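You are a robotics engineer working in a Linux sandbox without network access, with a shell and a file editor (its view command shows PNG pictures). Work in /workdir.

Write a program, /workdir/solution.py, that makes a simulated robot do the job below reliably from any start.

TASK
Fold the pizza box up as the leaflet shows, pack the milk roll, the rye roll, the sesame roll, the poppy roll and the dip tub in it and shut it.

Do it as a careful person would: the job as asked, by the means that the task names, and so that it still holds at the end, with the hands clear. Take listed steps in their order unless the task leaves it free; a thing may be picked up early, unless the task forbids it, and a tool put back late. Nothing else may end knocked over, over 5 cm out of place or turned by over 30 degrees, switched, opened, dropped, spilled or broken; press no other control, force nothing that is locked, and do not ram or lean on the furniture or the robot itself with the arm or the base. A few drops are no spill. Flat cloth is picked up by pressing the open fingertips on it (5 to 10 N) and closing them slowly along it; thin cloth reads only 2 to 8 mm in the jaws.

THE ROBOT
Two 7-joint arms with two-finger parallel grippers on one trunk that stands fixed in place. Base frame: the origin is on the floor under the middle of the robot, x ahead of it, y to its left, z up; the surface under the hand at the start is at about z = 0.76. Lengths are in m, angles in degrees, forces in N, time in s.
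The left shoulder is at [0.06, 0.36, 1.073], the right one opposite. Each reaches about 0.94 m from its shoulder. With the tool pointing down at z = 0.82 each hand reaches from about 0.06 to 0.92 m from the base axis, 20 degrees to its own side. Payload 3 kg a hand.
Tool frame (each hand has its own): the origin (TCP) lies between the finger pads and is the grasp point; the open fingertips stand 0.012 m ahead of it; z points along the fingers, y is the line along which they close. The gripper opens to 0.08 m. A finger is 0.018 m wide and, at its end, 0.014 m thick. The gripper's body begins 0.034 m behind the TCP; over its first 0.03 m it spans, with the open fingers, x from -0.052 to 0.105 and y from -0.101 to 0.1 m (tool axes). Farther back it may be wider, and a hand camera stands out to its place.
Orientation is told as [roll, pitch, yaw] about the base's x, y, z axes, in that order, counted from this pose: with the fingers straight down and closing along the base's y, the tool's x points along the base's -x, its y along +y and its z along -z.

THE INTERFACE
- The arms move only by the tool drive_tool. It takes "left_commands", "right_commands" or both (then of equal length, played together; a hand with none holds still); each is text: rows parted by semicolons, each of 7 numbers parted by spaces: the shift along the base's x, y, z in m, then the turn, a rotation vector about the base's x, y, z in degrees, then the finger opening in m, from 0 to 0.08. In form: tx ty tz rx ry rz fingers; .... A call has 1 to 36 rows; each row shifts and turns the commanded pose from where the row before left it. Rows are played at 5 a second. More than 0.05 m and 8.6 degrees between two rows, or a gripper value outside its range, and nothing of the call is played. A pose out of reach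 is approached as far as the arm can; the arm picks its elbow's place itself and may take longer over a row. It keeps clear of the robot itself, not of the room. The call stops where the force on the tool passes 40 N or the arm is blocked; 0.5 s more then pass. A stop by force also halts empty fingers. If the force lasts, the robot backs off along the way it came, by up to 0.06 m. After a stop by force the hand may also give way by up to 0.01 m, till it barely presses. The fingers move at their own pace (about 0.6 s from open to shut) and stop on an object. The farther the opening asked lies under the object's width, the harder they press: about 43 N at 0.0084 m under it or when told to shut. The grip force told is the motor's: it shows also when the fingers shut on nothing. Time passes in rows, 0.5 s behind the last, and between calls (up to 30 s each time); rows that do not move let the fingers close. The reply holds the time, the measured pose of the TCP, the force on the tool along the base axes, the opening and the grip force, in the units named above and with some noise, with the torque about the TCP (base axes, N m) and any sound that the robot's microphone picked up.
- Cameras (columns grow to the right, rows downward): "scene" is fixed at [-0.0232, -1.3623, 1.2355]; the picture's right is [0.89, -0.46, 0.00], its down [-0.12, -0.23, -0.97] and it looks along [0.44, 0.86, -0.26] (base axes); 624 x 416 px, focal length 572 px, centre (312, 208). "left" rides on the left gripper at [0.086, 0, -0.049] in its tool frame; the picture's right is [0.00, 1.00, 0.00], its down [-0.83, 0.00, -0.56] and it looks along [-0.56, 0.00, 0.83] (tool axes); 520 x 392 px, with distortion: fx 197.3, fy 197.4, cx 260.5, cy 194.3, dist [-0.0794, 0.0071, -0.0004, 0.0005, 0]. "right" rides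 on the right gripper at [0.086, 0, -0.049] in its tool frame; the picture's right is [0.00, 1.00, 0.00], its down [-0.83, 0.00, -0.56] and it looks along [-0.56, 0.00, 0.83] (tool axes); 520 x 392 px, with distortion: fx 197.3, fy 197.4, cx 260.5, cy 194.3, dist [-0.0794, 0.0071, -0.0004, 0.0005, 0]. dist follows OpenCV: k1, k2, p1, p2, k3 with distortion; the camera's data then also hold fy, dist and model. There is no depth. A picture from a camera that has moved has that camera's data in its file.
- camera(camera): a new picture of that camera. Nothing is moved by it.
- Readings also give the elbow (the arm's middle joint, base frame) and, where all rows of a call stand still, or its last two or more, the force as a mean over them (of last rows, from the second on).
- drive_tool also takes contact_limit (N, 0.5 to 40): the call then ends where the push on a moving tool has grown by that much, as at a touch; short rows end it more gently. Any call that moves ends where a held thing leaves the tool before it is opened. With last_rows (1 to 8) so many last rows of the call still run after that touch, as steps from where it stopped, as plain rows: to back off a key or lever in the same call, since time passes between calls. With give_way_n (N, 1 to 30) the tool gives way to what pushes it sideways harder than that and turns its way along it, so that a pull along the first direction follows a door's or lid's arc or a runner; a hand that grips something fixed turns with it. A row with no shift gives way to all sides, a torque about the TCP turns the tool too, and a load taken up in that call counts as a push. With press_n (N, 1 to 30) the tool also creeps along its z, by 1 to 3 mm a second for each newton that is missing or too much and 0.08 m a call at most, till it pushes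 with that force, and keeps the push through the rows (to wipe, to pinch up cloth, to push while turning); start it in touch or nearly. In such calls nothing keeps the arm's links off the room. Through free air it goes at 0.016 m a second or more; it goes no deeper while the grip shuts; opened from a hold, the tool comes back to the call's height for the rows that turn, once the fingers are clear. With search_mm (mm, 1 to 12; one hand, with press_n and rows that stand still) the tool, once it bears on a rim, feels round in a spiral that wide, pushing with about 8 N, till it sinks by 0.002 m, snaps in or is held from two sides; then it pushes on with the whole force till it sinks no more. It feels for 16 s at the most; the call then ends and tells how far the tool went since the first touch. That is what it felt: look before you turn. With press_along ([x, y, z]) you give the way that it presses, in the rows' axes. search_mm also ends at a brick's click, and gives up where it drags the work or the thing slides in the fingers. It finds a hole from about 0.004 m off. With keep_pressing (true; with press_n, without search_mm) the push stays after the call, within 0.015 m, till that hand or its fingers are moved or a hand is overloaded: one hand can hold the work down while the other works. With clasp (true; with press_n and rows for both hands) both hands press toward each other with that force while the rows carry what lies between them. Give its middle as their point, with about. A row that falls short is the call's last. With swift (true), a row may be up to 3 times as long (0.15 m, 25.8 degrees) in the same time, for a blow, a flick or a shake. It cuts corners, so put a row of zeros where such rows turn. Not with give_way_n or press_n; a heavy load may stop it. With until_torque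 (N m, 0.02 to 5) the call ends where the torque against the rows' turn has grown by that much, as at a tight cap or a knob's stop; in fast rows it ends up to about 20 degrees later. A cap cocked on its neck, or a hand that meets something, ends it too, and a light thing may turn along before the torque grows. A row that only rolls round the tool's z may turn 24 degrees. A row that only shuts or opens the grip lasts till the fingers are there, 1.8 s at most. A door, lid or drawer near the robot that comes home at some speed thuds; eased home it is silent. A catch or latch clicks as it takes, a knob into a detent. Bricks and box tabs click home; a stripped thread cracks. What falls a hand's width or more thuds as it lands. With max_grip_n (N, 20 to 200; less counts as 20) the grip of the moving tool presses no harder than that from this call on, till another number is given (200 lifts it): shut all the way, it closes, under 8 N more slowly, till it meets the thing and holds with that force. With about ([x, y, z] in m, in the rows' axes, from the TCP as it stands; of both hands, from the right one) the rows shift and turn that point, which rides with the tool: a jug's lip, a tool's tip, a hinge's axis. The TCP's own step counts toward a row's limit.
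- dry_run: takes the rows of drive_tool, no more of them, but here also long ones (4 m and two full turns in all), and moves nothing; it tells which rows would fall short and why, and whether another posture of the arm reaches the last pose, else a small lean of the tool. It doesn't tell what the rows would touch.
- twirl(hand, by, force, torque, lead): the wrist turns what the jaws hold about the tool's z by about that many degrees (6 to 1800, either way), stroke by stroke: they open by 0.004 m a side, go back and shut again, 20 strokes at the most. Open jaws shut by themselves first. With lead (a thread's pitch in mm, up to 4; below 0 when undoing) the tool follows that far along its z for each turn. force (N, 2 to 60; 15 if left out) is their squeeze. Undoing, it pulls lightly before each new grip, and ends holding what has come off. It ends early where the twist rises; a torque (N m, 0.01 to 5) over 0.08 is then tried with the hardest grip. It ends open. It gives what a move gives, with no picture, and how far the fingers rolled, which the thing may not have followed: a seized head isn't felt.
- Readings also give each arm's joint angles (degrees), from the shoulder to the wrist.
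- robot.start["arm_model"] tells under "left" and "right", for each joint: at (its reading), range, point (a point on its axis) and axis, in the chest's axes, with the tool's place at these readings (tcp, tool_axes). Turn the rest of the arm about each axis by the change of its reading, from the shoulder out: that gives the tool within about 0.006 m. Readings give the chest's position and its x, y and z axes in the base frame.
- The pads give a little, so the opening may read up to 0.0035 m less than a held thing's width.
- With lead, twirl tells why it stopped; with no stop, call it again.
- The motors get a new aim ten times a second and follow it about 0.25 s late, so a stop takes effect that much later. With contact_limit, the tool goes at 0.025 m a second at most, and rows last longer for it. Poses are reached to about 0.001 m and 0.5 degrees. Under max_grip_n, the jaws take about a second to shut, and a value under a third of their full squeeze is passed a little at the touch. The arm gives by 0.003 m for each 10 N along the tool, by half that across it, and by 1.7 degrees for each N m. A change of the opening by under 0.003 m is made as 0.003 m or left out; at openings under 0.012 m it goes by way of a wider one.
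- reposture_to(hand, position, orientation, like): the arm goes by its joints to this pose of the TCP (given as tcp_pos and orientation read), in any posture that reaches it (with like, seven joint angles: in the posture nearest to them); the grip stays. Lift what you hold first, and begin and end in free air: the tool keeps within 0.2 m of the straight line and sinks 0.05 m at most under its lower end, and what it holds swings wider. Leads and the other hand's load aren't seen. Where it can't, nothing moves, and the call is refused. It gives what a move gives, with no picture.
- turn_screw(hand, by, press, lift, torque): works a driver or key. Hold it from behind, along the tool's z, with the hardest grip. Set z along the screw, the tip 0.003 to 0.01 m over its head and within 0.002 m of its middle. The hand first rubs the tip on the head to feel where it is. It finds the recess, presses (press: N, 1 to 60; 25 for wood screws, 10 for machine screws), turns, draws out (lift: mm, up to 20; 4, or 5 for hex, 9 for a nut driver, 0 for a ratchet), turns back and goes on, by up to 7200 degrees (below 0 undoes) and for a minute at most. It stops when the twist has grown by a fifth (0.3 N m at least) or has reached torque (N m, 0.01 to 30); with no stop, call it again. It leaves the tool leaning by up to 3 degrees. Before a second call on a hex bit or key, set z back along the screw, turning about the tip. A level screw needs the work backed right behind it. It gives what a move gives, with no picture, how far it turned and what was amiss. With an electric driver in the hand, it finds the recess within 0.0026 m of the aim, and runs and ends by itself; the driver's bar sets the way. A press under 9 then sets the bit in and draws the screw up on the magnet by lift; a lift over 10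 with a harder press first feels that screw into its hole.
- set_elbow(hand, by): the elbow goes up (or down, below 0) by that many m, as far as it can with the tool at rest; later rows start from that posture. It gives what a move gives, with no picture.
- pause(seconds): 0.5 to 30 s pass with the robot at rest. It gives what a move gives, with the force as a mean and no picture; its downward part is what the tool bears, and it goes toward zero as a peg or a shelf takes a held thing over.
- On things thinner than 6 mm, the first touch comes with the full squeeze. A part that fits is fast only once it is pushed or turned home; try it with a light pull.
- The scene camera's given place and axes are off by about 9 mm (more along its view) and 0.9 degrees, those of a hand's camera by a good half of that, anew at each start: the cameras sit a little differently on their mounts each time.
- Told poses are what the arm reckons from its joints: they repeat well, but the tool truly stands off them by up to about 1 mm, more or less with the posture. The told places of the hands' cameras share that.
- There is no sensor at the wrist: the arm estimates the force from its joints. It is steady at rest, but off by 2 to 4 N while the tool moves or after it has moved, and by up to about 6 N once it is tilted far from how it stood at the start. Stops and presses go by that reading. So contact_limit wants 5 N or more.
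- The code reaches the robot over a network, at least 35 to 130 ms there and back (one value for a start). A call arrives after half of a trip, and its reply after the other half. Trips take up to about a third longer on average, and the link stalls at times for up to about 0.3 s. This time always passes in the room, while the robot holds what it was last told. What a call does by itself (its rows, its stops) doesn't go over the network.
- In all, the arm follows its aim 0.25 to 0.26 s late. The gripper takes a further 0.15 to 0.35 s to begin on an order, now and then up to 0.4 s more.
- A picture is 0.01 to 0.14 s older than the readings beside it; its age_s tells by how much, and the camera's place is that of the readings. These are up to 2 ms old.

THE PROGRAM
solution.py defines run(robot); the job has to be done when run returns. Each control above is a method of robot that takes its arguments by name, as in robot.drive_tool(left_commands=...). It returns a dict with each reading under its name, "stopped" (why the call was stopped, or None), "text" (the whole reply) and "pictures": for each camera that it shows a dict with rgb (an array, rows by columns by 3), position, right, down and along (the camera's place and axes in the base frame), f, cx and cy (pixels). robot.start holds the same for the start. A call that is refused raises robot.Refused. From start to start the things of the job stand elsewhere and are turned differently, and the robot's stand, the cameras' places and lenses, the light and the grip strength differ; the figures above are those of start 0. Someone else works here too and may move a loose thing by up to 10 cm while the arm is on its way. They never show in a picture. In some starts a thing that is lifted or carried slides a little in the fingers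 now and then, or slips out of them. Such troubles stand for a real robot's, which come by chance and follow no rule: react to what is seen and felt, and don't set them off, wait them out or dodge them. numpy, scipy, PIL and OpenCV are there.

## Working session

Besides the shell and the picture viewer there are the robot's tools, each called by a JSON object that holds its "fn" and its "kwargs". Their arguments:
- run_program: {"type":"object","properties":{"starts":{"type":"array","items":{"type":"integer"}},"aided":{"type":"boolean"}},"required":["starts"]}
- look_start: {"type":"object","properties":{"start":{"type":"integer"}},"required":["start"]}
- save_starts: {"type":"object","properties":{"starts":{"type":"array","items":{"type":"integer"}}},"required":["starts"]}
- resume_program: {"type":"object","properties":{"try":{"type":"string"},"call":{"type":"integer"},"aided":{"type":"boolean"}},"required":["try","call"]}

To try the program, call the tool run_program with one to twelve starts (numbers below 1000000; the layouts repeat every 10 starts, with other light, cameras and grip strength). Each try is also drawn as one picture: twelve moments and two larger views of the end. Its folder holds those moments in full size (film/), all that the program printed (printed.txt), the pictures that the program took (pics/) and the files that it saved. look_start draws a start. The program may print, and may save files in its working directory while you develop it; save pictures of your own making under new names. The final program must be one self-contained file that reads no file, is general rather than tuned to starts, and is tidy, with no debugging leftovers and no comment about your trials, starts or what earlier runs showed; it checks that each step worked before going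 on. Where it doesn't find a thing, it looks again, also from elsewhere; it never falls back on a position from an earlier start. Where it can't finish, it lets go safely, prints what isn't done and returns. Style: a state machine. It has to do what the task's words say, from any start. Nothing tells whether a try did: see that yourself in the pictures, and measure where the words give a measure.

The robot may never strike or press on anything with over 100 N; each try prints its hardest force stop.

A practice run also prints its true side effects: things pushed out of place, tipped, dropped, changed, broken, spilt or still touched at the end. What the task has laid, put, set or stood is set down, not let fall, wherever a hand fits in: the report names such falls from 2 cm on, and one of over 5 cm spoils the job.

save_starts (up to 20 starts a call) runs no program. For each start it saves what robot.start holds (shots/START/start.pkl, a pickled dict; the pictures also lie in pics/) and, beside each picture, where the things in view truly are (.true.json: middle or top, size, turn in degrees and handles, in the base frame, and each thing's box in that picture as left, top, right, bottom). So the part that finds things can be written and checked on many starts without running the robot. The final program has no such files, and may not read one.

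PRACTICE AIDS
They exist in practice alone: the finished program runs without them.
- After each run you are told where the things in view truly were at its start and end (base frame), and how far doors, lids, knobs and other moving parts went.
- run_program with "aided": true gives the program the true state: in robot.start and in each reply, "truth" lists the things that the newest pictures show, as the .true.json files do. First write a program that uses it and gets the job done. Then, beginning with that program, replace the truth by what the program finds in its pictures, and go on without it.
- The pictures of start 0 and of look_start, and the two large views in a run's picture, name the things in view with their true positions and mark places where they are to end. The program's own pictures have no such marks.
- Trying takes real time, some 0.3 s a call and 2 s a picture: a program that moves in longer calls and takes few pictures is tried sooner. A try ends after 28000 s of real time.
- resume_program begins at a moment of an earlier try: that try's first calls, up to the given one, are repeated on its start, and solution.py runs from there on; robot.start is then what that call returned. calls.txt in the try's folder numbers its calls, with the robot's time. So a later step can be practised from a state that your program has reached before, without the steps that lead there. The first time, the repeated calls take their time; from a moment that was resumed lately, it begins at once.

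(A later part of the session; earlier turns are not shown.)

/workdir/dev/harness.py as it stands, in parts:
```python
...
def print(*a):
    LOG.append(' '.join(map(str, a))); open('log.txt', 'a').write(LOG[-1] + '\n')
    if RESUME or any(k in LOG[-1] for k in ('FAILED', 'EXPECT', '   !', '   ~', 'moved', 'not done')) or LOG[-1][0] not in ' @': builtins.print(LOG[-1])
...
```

```bash
cd /workdir && md5sum solution.py tmp/solution_v8.py && wc -l solution.py && ls runs | tail -15 && for d in runs/150_*; do echo "== $d: $(wc -c < $d/printed.txt) bytes printed; calls: $(wc -l < $d/calls.txt)"; done
```

```text
3f492188dd1a1cae6d7758992092584c  solution.py
3f492188dd1a1cae6d7758992092584c  tmp/solution_v8.py
1669 solution.py
149_start5108
149_start5109
149_start5112
150_start6000
150_start6001
150_start6002
150_start6003
150_start6004
150_start6005
150_start6006
150_start6007
150_start6008
150_start6009
150_start6014
150_start6019
== runs/150_start6000: 0 bytes printed; calls: 466
== runs/150_start6001: 0 bytes printed; calls: 480
== runs/150_start6002: 0 bytes printed; calls: 466
== runs/150_start6003: 0 bytes printed; calls: 460
== runs/150_start6004: 0 bytes printed; calls: 478
== runs/150_start6005: 0 bytes printed; calls: 473
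== runs/150_start6006: 0 bytes printed; calls: 482
== runs/150_start6007: 0 bytes printed; calls: 471
== runs/150_start6008: 0 bytes printed; calls: 461
== runs/150_start6009: 0 bytes printed; calls: 505
== runs/150_start6014: 0 bytes printed; calls: 470
== runs/150_start6019: 0 bytes printed; calls: 477
```

```bash
cd /workdir && cat dev/verify.py && python dev/verify.py 150
```

```text
"""verify.py RUN: for each start the last look into the open box, and the last two views of the shut box."""
import sys, glob
from PIL import Image, ImageDraw
runs = sorted(glob.glob(f'/workdir/runs/{sys.argv[1]}_start*'))
W, H = 260, 196
sheet = Image.new('RGB', (W * 6, H * ((len(runs) + 1) // 2)))
for i, run in enumerate(runs):
    pics = sorted(glob.glob(run + '/pics/*.png'), key=lambda p: int(p.split('/')[-1].split('_')[0]))
    for k, (p, crop) in enumerate(((pics[-6], (70, 0, 450, 286)), (pics[-2], (100, 60, 420, 301)), (pics[-1], (100, 60, 420, 301)))):
        im = Image.open(p).crop(crop).resize((W, H)); ImageDraw.Draw(im).text((3, 3), run.split('start')[1] + ' ' + p.split('/')[-1], fill='yellow')
        sheet.paste(im, ((i % 2 * 3 + k) * W, i // 2 * H))
sheet.save('/workdir/tmp/v.png')
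```

View /workdir/tmp/v.png

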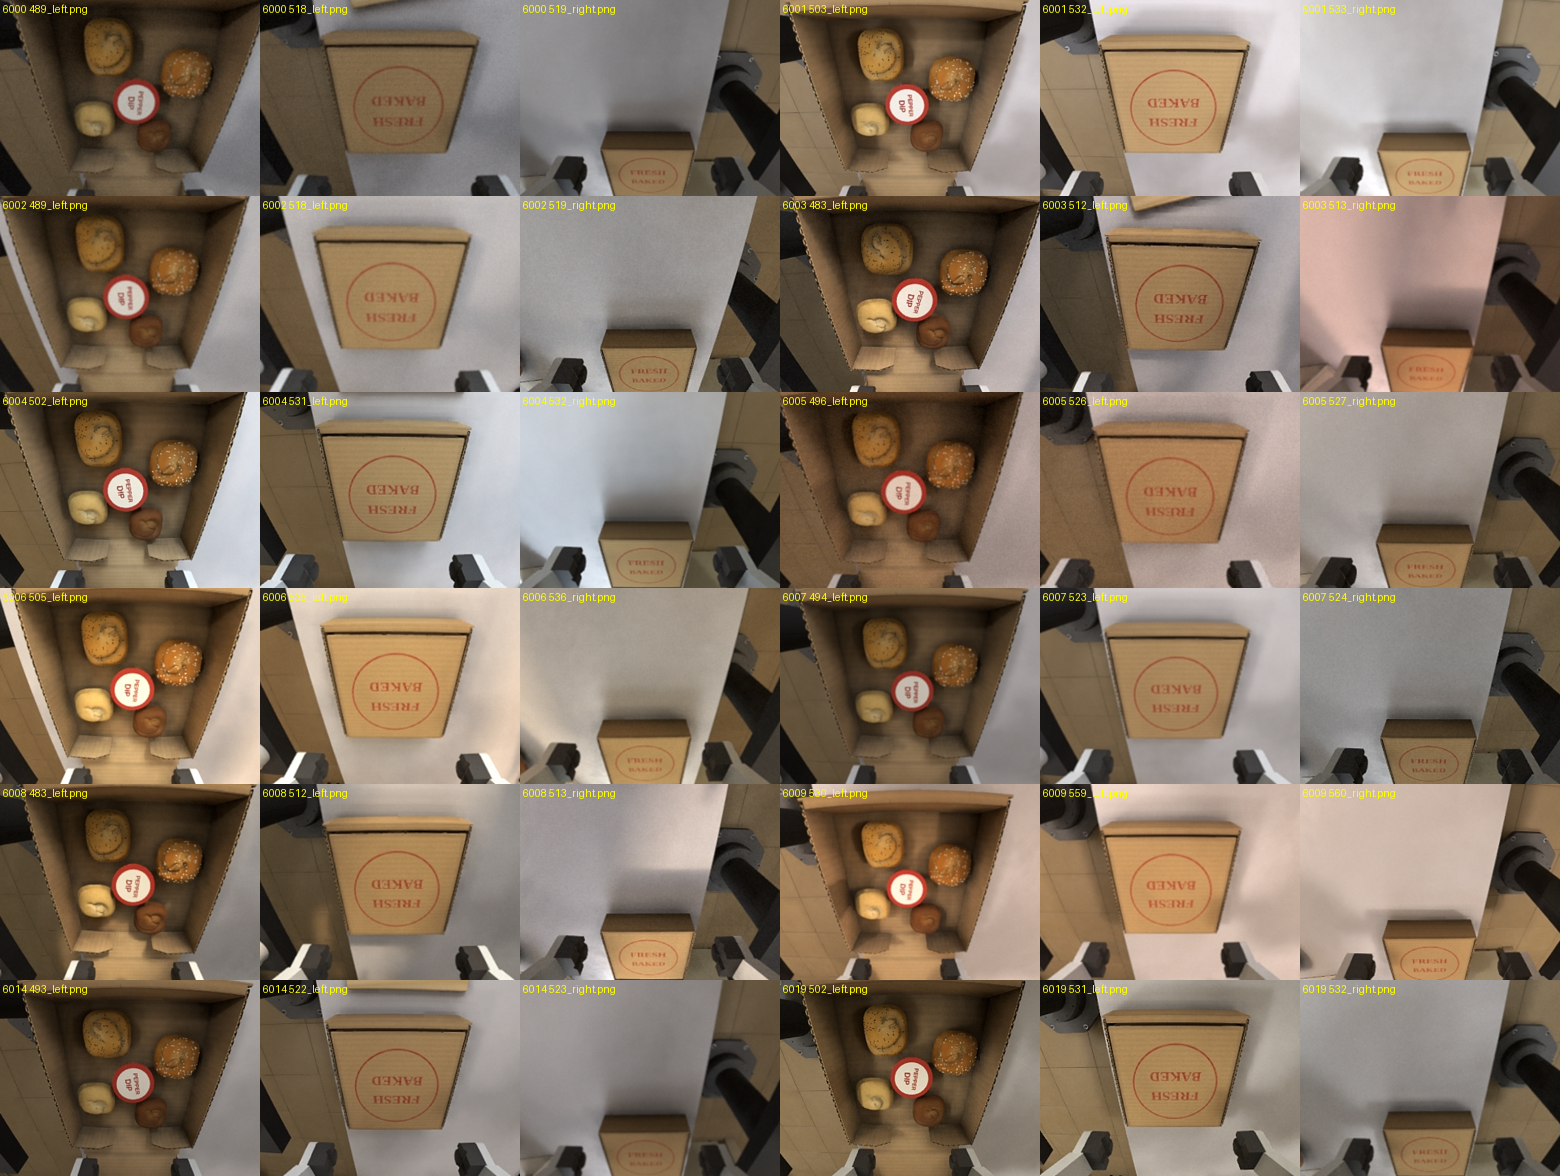

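```bash
cd /workdir && ls runs/150_start6009 && head -5 runs/150_start6009/calls.txt | cut -c1-220 && python - <<'E'
import re,glob,difflib
def seq(run):
    out=[]
    for l in open(run+'/calls.txt'):
        out.append(l.rstrip())
    return out
for run in sorted(glob.glob('runs/150_start*')):
    s=seq(run)
    import collections
    c=collections.Counter()
    for l in s:
        m=re.search(r'(drive_tool|camera|dry_run|reposture_to|pause|set_elbow)',l)
        c[m.group(1) if m else '?']+=1
    st=[l[:200] for l in s if re.search(r'stop|refus|left the|slip',l,re.I)]
    print(run, dict(c), len(st))
E
```

```text
calls.txt
film
film.png
pics
printed.txt
solution.py
1 1.4 s drive_tool
2 2.5 s drive_tool
3 2.6 s camera
4 6.2 s drive_tool
5 6.2 s camera
runs/150_start6000 {'drive_tool': 313, 'camera': 58, 'reposture_to': 35, 'pause': 60} 0
runs/150_start6001 {'drive_tool': 326, 'camera': 59, 'reposture_to': 35, 'pause': 60} 0
runs/150_start6002 {'drive_tool': 322, 'camera': 59, 'reposture_to': 35, 'pause': 50} 0
runs/150_start6003 {'drive_tool': 316, 'camera': 59, 'reposture_to': 35, 'pause': 50} 0
runs/150_start6004 {'drive_tool': 324, 'camera': 59, 'reposture_to': 35, 'pause': 60} 0
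runs/150_start6005 {'drive_tool': 320, 'camera': 58, 'reposture_to': 35, 'pause': 60} 0
runs/150_start6006 {'drive_tool': 327, 'camera': 60, 'reposture_to': 35, 'pause': 60} 0
runs/150_start6007 {'drive_tool': 317, 'camera': 59, 'reposture_to': 35, 'pause': 60} 0
runs/150_start6008 {'drive_tool': 308, 'camera': 58, 'reposture_to': 35, 'pause': 60} 0
runs/150_start6009 {'drive_tool': 340, 'camera': 65, 'reposture_to': 35, 'pause': 65} 0
runs/150_start6014 {'drive_tool': 321, 'camera': 59, 'reposture_to': 35, 'pause': 55} 0
runs/150_start6019 {'drive_tool': 323, 'camera': 59, 'reposture_to': 35, 'pause': 60} 0
```

```bash
cd /workdir && sed -n 1,420p solution.py
```

```text
"""Folds the pizza box, packs four rolls and the dip tub in it and shuts it."""
import re
from collections import Counter
from contextlib import suppress
from itertools import product

import cv2
import numpy as np
from scipy.optimize import least_squares, linear_sum_assignment
from scipy.spatial.transform import Rotation

LEFT, RIGHT = 'left', 'right'
HANDS = (LEFT, RIGHT)
TABLE_Z = 0.76
SHOULDERS = {LEFT: (0.06, 0.36), RIGHT: (0.06, -0.36)}
SHOULDER_Z = 1.073
# The wrist's centre lies so far behind the fingertips and off the hand's axis, and gets so far from the shoulder.
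WRIST_BACK, WRIST_OFF, ARM_LENGTH = 0.219, 0.088, 0.712
TIP = 0.012
TOOL_DOWN = np.diag([-1.0, 1.0, -1.0])


class Failed(Exception):
    """A step cannot be finished."""


# ---------------------------------------------------------------- geometry

def vec(*a):
    return np.array(a, float)


def sin(degrees):
    return np.sin(np.radians(degrees))


def cos(degrees):
    return np.cos(np.radians(degrees))


def unit(a):
    return a / np.maximum(np.linalg.norm(a, axis=-1, keepdims=True), 1e-12)


def turn(axis, degrees):
    return Rotation.from_rotvec(np.radians(degrees) * unit(vec(*axis))).as_matrix()


def wrap(degrees, near=0.0):
    return (degrees - near + 180) % 360 - 180 + near


class Pose:
    """A hand: its TCP, its lean from upright, its yaw (not wrapped) and its opening."""

    def __init__(self, p, lean, yaw, width):
        self.p, self.lean, self.yaw, self.width = vec(*p), lean, yaw, width
        self.axes = lean @ turn((0, 0, 1), yaw) @ TOOL_DOWN

    @staticmethod
    def from_axes(p, axes, near, width):
        back = -axes[:, 2]
        hinge = np.cross((0, 0, 1), back)
        lean = turn(hinge, np.degrees(np.arctan2(np.linalg.norm(hinge), back[2])))
        flat = lean.T @ axes @ TOOL_DOWN
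        return Pose(p, lean, wrap(np.degrees(np.arctan2(flat[1, 0], flat[0, 0])), near), width)

    def moved(self, shift):
        return Pose(self.p + shift, self.lean, self.yaw, self.width)

    def raised(self, dz):
        return self.moved(vec(0, 0, dz))

    def opened(self, width):
        return Pose(self.p, self.lean, self.yaw, width)

    def carried(self, start, goal):
        """This pose, if it rides along with a frame from `start` to `goal`."""
        swing = goal.axes @ start.axes.T
        return Pose(goal.world(start.local(self.p)), swing @ self.lean @ swing.T, self.yaw + goal.angle - start.angle, self.width)

    def within_reach(self, hand):
        """This pose, leaning about the fingertips toward the shoulder if the arm is too short for it otherwise."""
        tips = self.p + TIP * self.axes[:, 2]
        way = tips - vec(*SHOULDERS[hand], SHOULDER_Z)
        for angle in np.arange(0, 15.1, 0.5):
            swing = turn(np.cross(self.axes[:, 2], way), angle)
            fingers = swing @ self.axes[:, 2]
            if np.hypot(way @ fingers - WRIST_BACK, np.linalg.norm(np.cross(way, fingers)) - WRIST_OFF) < ARM_LENGTH:
                break
        return Pose(tips - TIP * fingers, swing @ self.lean, self.yaw, self.width)

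    def rows_to(self, other, step, swing):
        lean = np.degrees(Rotation.from_matrix(other.lean @ self.lean.T).magnitude())
        rows = max(np.linalg.norm(other.p - self.p) / step, (abs(other.yaw - self.yaw) + lean) / swing)
        return max(1, int(np.ceil(rows - 1e-6)))

    def toward(self, other, share):
        swing = Rotation.from_matrix(other.lean @ self.lean.T).as_rotvec()
        return Pose(self.p + share * (other.p - self.p), Rotation.from_rotvec(share * swing).as_matrix() @ self.lean,
                    self.yaw + share * (other.yaw - self.yaw), other.width)


class Frame:
    """A frame on the table. In the box's frame +y is the front and +x the side far from the robot at first."""

    def __init__(self, x, y, angle):
        self.x, self.y, self.angle = x, y, angle
        self.origin, self.axes = vec(x, y, TABLE_Z), turn((0, 0, 1), angle)

    def world(self, points):
        return self.origin + np.asarray(points, float) @ self.axes.T

    def local(self, points):
        return (np.asarray(points, float) - self.origin) @ self.axes

    def way(self, *direction):
        return self.axes @ vec(*direction)

    def toward(self, other, share):
        return Frame(*((1 - share) * vec(self.x, self.y, self.angle) + share * vec(other.x, other.y, other.angle)))

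    def turned(self, angle, about):
        pivot = self.world(about)
        return Frame(*(pivot + turn((0, 0, 1), angle) @ (self.origin - pivot))[:2], self.angle + angle)

    def pose(self, at, yaw, lean_x=0.0, lean_y=0.0, width=0.0, on=(0, 0, 0)):
        """The point `on` (tool axes, from between the fingertips) lies at `at`; the wrist leans toward +x and +y."""
        lean = self.axes @ turn((1, 0, 0), -lean_y) @ turn((0, 1, 0), lean_x) @ self.axes.T
        pose = Pose(self.world(at), lean, self.angle + yaw, width)
        return pose.moved(-pose.axes @ (vec(*on) + vec(0, 0, TIP)))


BASE = Frame(0.0, 0.0, 0.0)


# ---------------------------------------------------------------- the box

CARD = 0.003
HALF_X, HALF_Y, WALL = 0.0915, 0.0965, 0.053
NEAR, FAR = -1, 1
FRONT, BACK = 1, -1
SIDES = [('side', side) for side in (NEAR, FAR)]
WINGS = [('wing', side) for side in (NEAR, FAR)]
EARS = [('ear', side, end) for side in (FAR, NEAR) for end in (FRONT, BACK)]


def both_ways(*half):
    return list(half) + [(u, -v) for u, v in half[::-1]]


def cut_blank():
    """Panel: parent, hinge point and direction away from the hinge (in the parent), outline (away from, along the hinge)."""
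    cut = {'base': (None, None, None, both_ways((-HALF_Y, HALF_X), (HALF_Y, HALF_X))),
           'front wall': ('base', (HALF_Y, 0), (1, 0), both_ways((0, HALF_X), (WALL, HALF_X))),
           'wall top': ('front wall', (WALL, 0), (1, 0), both_ways((0, 0.089), (0.007, 0.089))),
           'inner wall': ('wall top', (0.007, 0), (1, 0), both_ways((0, 0.089), (0.051, 0.0868))),
           'back wall': ('base', (-HALF_Y, 0), (-1, 0), both_ways((0, HALF_X), (WALL, HALF_X))),
           'lid': ('back wall', (WALL, 0), (1, 0), both_ways((0, 0.088), (0.184, 0.088))),
           'flap': ('lid', (0.184, 0), (1, 0), both_ways((0, 0.0832), (0.0455, 0.071)))}
    ear = ((0, 0.002), (0.0593, 0.002), (0.0593, 0.0415), (0.042, 0.0515), (0, 0.0515))
    wing = ((0, 0.0052), (0.015, 0.0115), (0.03, 0.0275), (0.039, 0.0432), (0.045, 0.058), (0.045, 0.158), (0, 0.178))
    for side in (NEAR, FAR):
        cut['side', side] = ('base', (0, side * HALF_X), (0, side), both_ways((0, 0.093), (WALL, 0.093)))
        cut['wing', side] = ('lid', (0, -side * 0.088), (0, -side), [(u, side * v) for u, v in wing])
        for end in (FRONT, BACK):
            way = -side * end
            cut['ear', side, end] = (('side', side), (0, way * 0.093), (0, way), [(u, -way * v) for u, v in ear])
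    return cut


CUT = cut_blank()


class Panel:
    """A panel in the box's frame: u leads away from its hinge, v along it, n is its inner face's normal."""

    def __init__(self, origin, u, v, n, outline):
        self.origin, self.u, self.v, self.n, self.outline = origin, u, v, n, np.array(outline, float)

    def at(self, u, v=0.0, n=0.0):
        return self.origin + np.multiply.outer(u, self.u) + np.multiply.outer(v, self.v) + n * self.n

    def covers(self, points):
        u, v = (points - self.origin) @ self.u, (points - self.origin) @ self.v
        corners = self.outline
        edges = np.roll(corners, -1, 0) - corners
        sides = edges[:, 0] * (v[:, None] - corners[:, 1]) - edges[:, 1] * (u[:, None] - corners[:, 0])
        return (sides >= 0).all(1) | (sides <= 0).all(1)

    def crosses(self, eye, points):
        """Whether the rays from the eye through the points meet the panel."""
        rays = points - eye
        reach = (self.origin - eye) @ self.n / (rays @ self.n + 1e-12)
        return (reach > 0) & self.covers(eye + reach[:, None] * rays)


def fold(angles):
    """All panels, with the creases at these angles."""
    panels = {'base': Panel(vec(0, 0, CARD / 2), vec(0, 1, 0), vec(1, 0, 0), vec(0, 0, 1), CUT['base'][3])}
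    for name, (parent, hinge, away, outline) in CUT.items():
        if parent:
            p, c, s = panels[parent], cos(angles.get(name, 0.0)), sin(angles.get(name, 0.0))
            u, v = away[0] * p.u + away[1] * p.v, away[0] * p.v - away[1] * p.u
            panels[name] = Panel(p.at(*hinge), c * u + s * p.n, v, c * p.n - s * u, outline)
    return panels


def edge_samples(outline, spacing=0.007):
    """Rows of u, v and the outward direction, all round an outline."""
    corners, rows = np.array(outline, float), []
    for a, b in zip(corners, np.roll(corners, -1, 0)):
        count = max(1, round(np.linalg.norm(b - a) / spacing))
        out = unit(vec(b[1] - a[1], a[0] - b[0]))
        out *= np.sign(out @ (a - corners.mean(0)))
        rows += [(*(a + (b - a) * (i + 0.5) / count), *out) for i in range(count)]
    return np.array(rows)


EDGES = {name: edge_samples(cut[3]) for name, cut in CUT.items()}
EDGE_OWNERS = np.concatenate([[i] * len(rows) for i, rows in enumerate(EDGES.values())])


def edge_points(panels):
    return np.vstack([panels[name].at(rows[:, 0], rows[:, 1]) for name, rows in EDGES.items()])


def finger_points(width=0.0, fingers=(-1, 1)):
    """Points on the fingers' surface, in tool axes from between the fingertips."""
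    ring = ((-1, 0), (0, 0), (1, 0), (-1, 0.5), (1, 0.5), (-1, 1), (-0.5, 1), (0, 1), (0.5, 1), (1, 1))
    return np.array([(a * np.interp(d, (0, 0.046), (0.009, 0.0105)),
                      finger * (width / 2 + b * np.interp(d, (0, 0.036), (0.014, 0.0264))), -d)
                     for d in np.linspace(0, 0.046, 47) for finger in fingers for a, b in ring])


def against(frame, panel, at, yaw, lean_x=0.0, lean_y=0.0, gap=0.0, width=0.0, fingers=(-1, 1), way=None):
    """Fingertips at `at`, moved along `way` (else outward) till the fingers just touch the panel's outer face."""
    way = -panel.n if way is None else vec(*way)
    points = at + finger_points(width, fingers) @ BASE.pose(at, yaw, lean_x, lean_y).axes.T
    depth = ((points - panel.origin) @ panel.n + CARD / 2) / -(way @ panel.n)
    over = panel.covers(points + depth[:, None] * way)
    return frame.pose(at + ((depth[over] if over.any() else depth).max() + gap) * way, yaw, lean_x, lean_y, width)


def pinch(frame, at, back, camera, width=0.0, out=0.0):
    """The TCP lies at `at`, or `out` from there; the wrist and the camera lie in these two directions."""
    axes = frame.axes @ np.column_stack([camera, np.cross(camera, back), -back])
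    return Pose.from_axes(frame.world(at + out * back), axes, 0, width)


# ---------------------------------------------------------------- seeing

# How far a hand's camera tends to sit off its told place (m) and axes (rad).
MOUNT_SPREAD = (0.005, 0.005, 0.009, 0.01, 0.01, 0.01)


def robot_spheres(readings):
    """Spheres (x, y, z, radius) that cover both hands and forearms."""
    spheres = []
    for hand in HANDS:
        tcp, half = vec(*readings[hand + '_tcp_pos']), readings[hand + '_gripper_width'] / 2
        axes = Rotation.from_euler('xyz', readings[hand + '_orientation'], degrees=True).as_matrix() @ TOOL_DOWN
        parts = [((0, y, -0.062), 0.036) for y in np.linspace(-0.085, 0.085, 9)]
        parts += [((0, side * (half + y), z), r) for side in (-1, 1)
                  for y, z, r in ((0.006, 0.004, 0.017), (0.009, -0.01, 0.018), (0.013, -0.026, 0.021))]
        parts += [((0, 0, z), 0.055) for z in (-0.11, -0.15, -0.2)] + [((0.088, 0, -0.062), 0.03)]
        spheres += [(*(tcp + axes @ at), radius) for at, radius in parts]
        wrist, elbow = tcp - 0.21 * axes[:, 2], vec(*readings[hand + '_elbow'])
        spheres += [(*(wrist + share * (elbow - wrist)), 0.085) for share in np.linspace(0.15, 1, 7)]
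    return np.array(spheres)


def tints(rgb):
    """Warmth (red over blue), redness (red over green) and lightness, as logarithms."""
    red, green, blue = np.moveaxis(np.log(rgb), -1, 0)
    return np.stack([red - blue, red - green, red], -1)


class View:
    """A hand camera's picture, with the table's colour as white. `mount` corrects the camera's told place."""

    def __init__(self, hand, picture, spheres, mount, table_edge):
        self.hand, self.picture, self.mount, self.table_edge = hand, picture, mount, table_edge
        self.told = np.array([picture['right'], picture['down'], picture['along']], float)
        self.rgb = picture['rgb'].astype(np.float32) + 4
        # Overexposed green and red are guessed from what is left, as for something yellow.
        red, green, blue = np.moveaxis(self.rgb, -1, 0)
        np.maximum(green, (green > 256) * (blue < 215) * np.minimum(1.6 * blue, 330), out=green)
        np.maximum(red, (red > 250) * green * (green / blue) ** 0.42, out=red)
        self.spheres = spheres[np.linalg.norm(spheres[:, :3] - picture['position'], axis=1) > spheres[:, 3] + 0.01]
        top = self.rgb[:len(self.rgb) * 2 // 3].reshape(-1, 3)
        self.rgb /= np.median(top[top[:, 2] >= np.percentile(top[:, 2], 88)], 0)

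    def eye(self, mount=None):
        mount = self.mount if mount is None else mount
        return self.picture['position'] + mount[:3] @ self.told, Rotation.from_rotvec(mount[3:]).as_matrix().T @ self.told

    def project(self, points, mount=None):
        place, axes = self.eye(mount)
        seen, lens = (points - place) @ axes.T, self.picture
        x, y = (seen[..., i] / np.maximum(seen[..., 2], 1e-3) for i in (0, 1))
        k1, k2, p1, p2, k3 = lens.get('dist', (0, 0, 0, 0, 0))
        r2 = np.minimum(x * x + y * y, 4.0)
        gain = 1 + r2 * (k1 + r2 * (k2 + r2 * k3))
        x, y = (x * gain + 2 * p1 * x * y + p2 * (r2 + 2 * x * x) * (r2 < 4),
                y * gain + 2 * p2 * x * y + p1 * (r2 + 2 * y * y) * (r2 < 4))
        return np.stack([lens['f'] * x + lens['cx'], lens.get('fy', lens['f']) * y + lens['cy']], -1)

    def shows(self, points, margin=6):
        """Whether the points lie in the picture and are not hidden by the robot."""
        place, axes = self.eye()
        pixels, (rows, columns) = self.project(points), self.rgb.shape[:2]
        inside = (pixels > margin).all(-1) & (pixels < vec(columns, rows) - margin).all(-1)
        rays, centres = unit(points - place), self.spheres[:, :3] - place
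        along = rays @ centres.T
        hidden = (along > 0) & ((centres ** 2).sum(1) - along ** 2 < self.spheres[:, 3] ** 2)
        return inside & (rays @ axes[2] > 0.4) & ~hidden.any(-1)

    def has_table_behind(self, points):
        """Only there can card be told from what lies behind it: the floor has nearly its colour."""
        place = self.eye()[0]
        behind = place + (points - place) * (place[2] - TABLE_Z) / np.maximum(place[2] - points[:, 2:], 1e-3)
        return (behind[:, 0] > self.table_edge + 0.008) & (np.linalg.norm(behind - points, axis=1) < 0.4)

    @staticmethod
    def sample(image, pixels):
        flat = pixels.reshape(-1, pixels.shape[-2], 2).astype(np.float32)
        values = cv2.remap(image, flat[..., 0], flat[..., 1], cv2.INTER_LINEAR, borderMode=cv2.BORDER_REPLICATE)
        return values.reshape(pixels.shape[:-1] + image.shape[2:])


def silhouette(view, frame, angles):
    """The edge samples that outline the box in a view: their numbers, places and outward directions (box frame)."""
    panels, eye = fold(angles), frame.local(view.eye()[0])
    points = edge_points(panels)
    flat = np.vstack([np.outer(rows[:, 2], panels[name].u) + np.outer(rows[:, 3], panels[name].v)
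                      for name, rows in EDGES.items()])
    normals = np.array([panels[name].n for name in EDGES])[EDGE_OWNERS]
    out = unit(np.cross(points - eye, np.cross(flat, normals)))
    out *= np.where((out * flat).sum(1) < 0, -1, 1)[:, None]
    lips = out * (CARD / 2 * np.abs((out * normals).sum(1)))[:, None]
    free = view.shows(frame.world(points)) & view.has_table_behind(frame.world(points))
    for step in (0.0008, 0.005):
        for panel in panels.values():
            free &= ~panel.crosses(eye, points + lips + step * out)
    return np.flatnonzero(free), lips[free], out[free], points[free]


def find_edges(view, frame, angles, reach):
    """Where card meets table near the box's outline: sample numbers, lips, pixels, normals, and which were found."""
    numbers, lips, out, points = silhouette(view, frame, angles)
    if not len(numbers):
        return numbers, lips, np.zeros((0, 2)), np.zeros((0, 2)), np.zeros(0, bool)
    along = np.cross(out, unit(points - frame.local(view.eye()[0])))
    pixels = view.project(frame.world(points + lips))
    tangents = unit(view.project(frame.world(points + lips + 0.001 * along)) - pixels)
    normals = tangents[:, ::-1] * (1, -1)
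    normals *= np.sign(((view.project(frame.world(points + lips + 0.001 * out)) - pixels) * normals).sum(1))[:, None]
    steps = np.arange(-reach - 3, reach + 3.1, 0.5)
    line = pixels[:, None] + steps[:, None] * normals[:, None]
    rgb = np.mean([view.sample(view.rgb, line + side * tangents[:, None]) for side in (-1.2, 0, 1.2)], 0)
    card = rgb[..., 0] - rgb[..., 2]
    inner = sum(card[:, i:i - 12] for i in range(4)) / 4
    outer = sum(card[:, i:len(steps) - 12 + i] for i in range(9, 13)) / 4
    drop = np.where((outer < 0.55 * inner) & (tints(rgb)[:, 2:-10, 0] > 0.3), inner - outer, 0)
    best, each = np.argmax(drop * (1 - 0.3 * np.abs(steps[6:-6]) / reach), 1), np.arange(len(numbers))
    high, low = inner[each, best], outer[each, best]
    window = card[each[:, None], best[:, None] + np.arange(13)]
    share = np.clip((window - low[:, None]) / np.maximum(high - low, 0.01)[:, None], 0, 1)
    offset = steps[best] + 0.5 * (share.sum(1) - 0.5)
    return numbers, lips, pixels + offset[:, None] * normals, normals, drop[each, best] > 0.08


def fit_box(views, frame, angles, creases=(), calibrate=()):
    """Fits the box's place and these creases (and the cameras' mounts) to the outline in the views."""
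    mounts = {view.hand: view.mount for view in views if view.hand in calibrate}
    prior = np.concatenate([[frame.x, frame.y, frame.angle], [angles.get(name, 0.0) for name in creases], *mounts.values()])
    spread = np.concatenate([[0.02, 0.02, 8], [15] * len(creases), *[MOUNT_SPREAD] * len(mounts)])

    def unpack(z):
        values = prior + spread * z
        return (Frame(*values[:3]), {**angles, **dict(zip(creases, values[3:]))},
                dict(zip(mounts, values[3 + len(creases):].reshape(-1, 6))))

    def misfit(z):
        place, bends, trial = unpack(z)
        points = edge_points(fold(bends))
        errors = [((view.project(place.world(points[numbers] + lips), trial.get(view.hand)) - pixels) * normals).sum(1)[found]
                  for view, (numbers, lips, pixels, normals, found) in zip(views, edges)]
        return np.concatenate([*errors, z])

    z = np.zeros(len(prior))
    for reach in (16, 9, 5, 3) if calibrate else (9, 5, 3):
        edges = [find_edges(view, *unpack(z)[:2], reach) for view in views]
        z = least_squares(misfit, z, loss='cauchy', f_scale=reach / 5, max_nfev=20).x
        for hand, mount in unpack(z)[2].items():
            mounts[hand][:] = mount
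    return unpack(z)[:2]


def agreement(views, frame, angles, names=EDGES):
    """How many outline samples of these panels the views confirm, and how many they could."""
    wanted = [i for i, name in enumerate(EDGES) if name in names]
    confirmed = total = 0
    for view in views:
        numbers, lips, pixels, _, found = find_edges(view, frame, angles, 3)
        expected = view.project(frame.world(edge_points(fold(angles))[numbers] + lips))
        mine = np.isin(EDGE_OWNERS[numbers], wanted)
        confirmed += (mine & found & (np.linalg.norm(pixels - expected, axis=1) < 2)).sum()
        total += mine.sum()
    return confirmed, total


def agrees(views, frame, angles, share, names=EDGES):
    confirmed, total = agreement(views, frame, angles, names)
    return confirmed >= share * total - 4


def rim_contrast(views, frame, angles, name):
    """How clearly light and shade part along an ear's free edges. A folded ear has only card behind it and gets a bonus."""
```

```bash
cd /workdir && python - <<'E'
import re,difflib
def seq(run):
    return [l.split()[-1][0] for l in open(run+'/calls.txt')]
a=seq('runs/150_start6007')
for r in ('6009','6006','6001','6019','6004'):
    b=seq('runs/150_start'+r)
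    sm=difflib.SequenceMatcher(None,a,b,autojunk=False)
    print(r,[(t,j1,j2,''.join(b[j1:j2])) for t,i1,i2,j1,j2 in sm.get_opcodes() if t!='equal' and ('c' in ''.join(b[j1:j2]) or j2-j1>5)])
E
ls runs/150_start6009/pics | grep png | tr '\n' ' '; echo; ls runs/150_start6006/pics | grep png | tr '\n' ' '
```

```text
6009 [('insert', 452, 477, 'dcdcdcddcddpppppddcddddcd')]
6006 [('insert', 17, 27, 'dddddddddc')]
6001 [('insert', 185, 196, 'ddddddddddd')]
6019 []
6004 [('insert', 370, 377, 'ddppppp')]
000_left.png 000_right.png 000_scene.png 003_right.png 006_right.png 008_right.png 011_right.png 015_right.png 017_right.png 019_left.png 032_right.png 044_right.png 052_right.png 054_left.png 057_left.png 059_left.png 083_left.png 084_right.png 110_left.png 111_right.png 136_right.png 147_left.png 148_right.png 174_right.png 185_left.png 186_right.png 205_left.png 215_left.png 216_right.png 231_left.png 260_left.png 261_right.png 270_left.png 328_left.png 329_right.png 341_left.png 342_right.png 345_left.png 348_left.png 374_left.png 379_left.png 382_left.png 385_left.png 403_left.png 408_left.png 411_left.png 414_left.png 440_left.png 445_left.png 449_left.png 452_left.png 477_left.png 483_left.png 486_left.png 489_left.png 499_left.png 504_left.png 507_left.png 509_left.png 511_left.png 514_left.png 525_left.png 530_left.png 534_left.png 535_right.png 551_left.png 559_left.png 560_right.png 
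000_left.png 000_right.png 000_scene.png 003_right.png 006_right.png 008_right.png 011_right.png 015_right.png 017_right.png 019_left.png 033_right.png 045_right.png 056_right.png 064_right.png 066_left.png 069_left.png 071_left.png 094_left.png 095_right.png 119_left.png 120_right.png 142_right.png 154_left.png 155_right.png 181_right.png 192_left.png 193_right.png 210_left.png 220_left.png 221_right.png 234_left.png 261_left.png 262_right.png 271_left.png 329_left.png 330_right.png 342_left.png 343_right.png 346_left.png 349_left.png 375_left.png 381_left.png 384_left.png 387_left.png 404_left.png 410_left.png 413_left.png 416_left.png 442_left.png 447_left.png 450_left.png 453_left.png 479_left.png 484_left.png 487_left.png 490_left.png 500_left.png 505_left.png 510_left.png 511_right.png 526_left.png 535_left.png 536_right.png 
```

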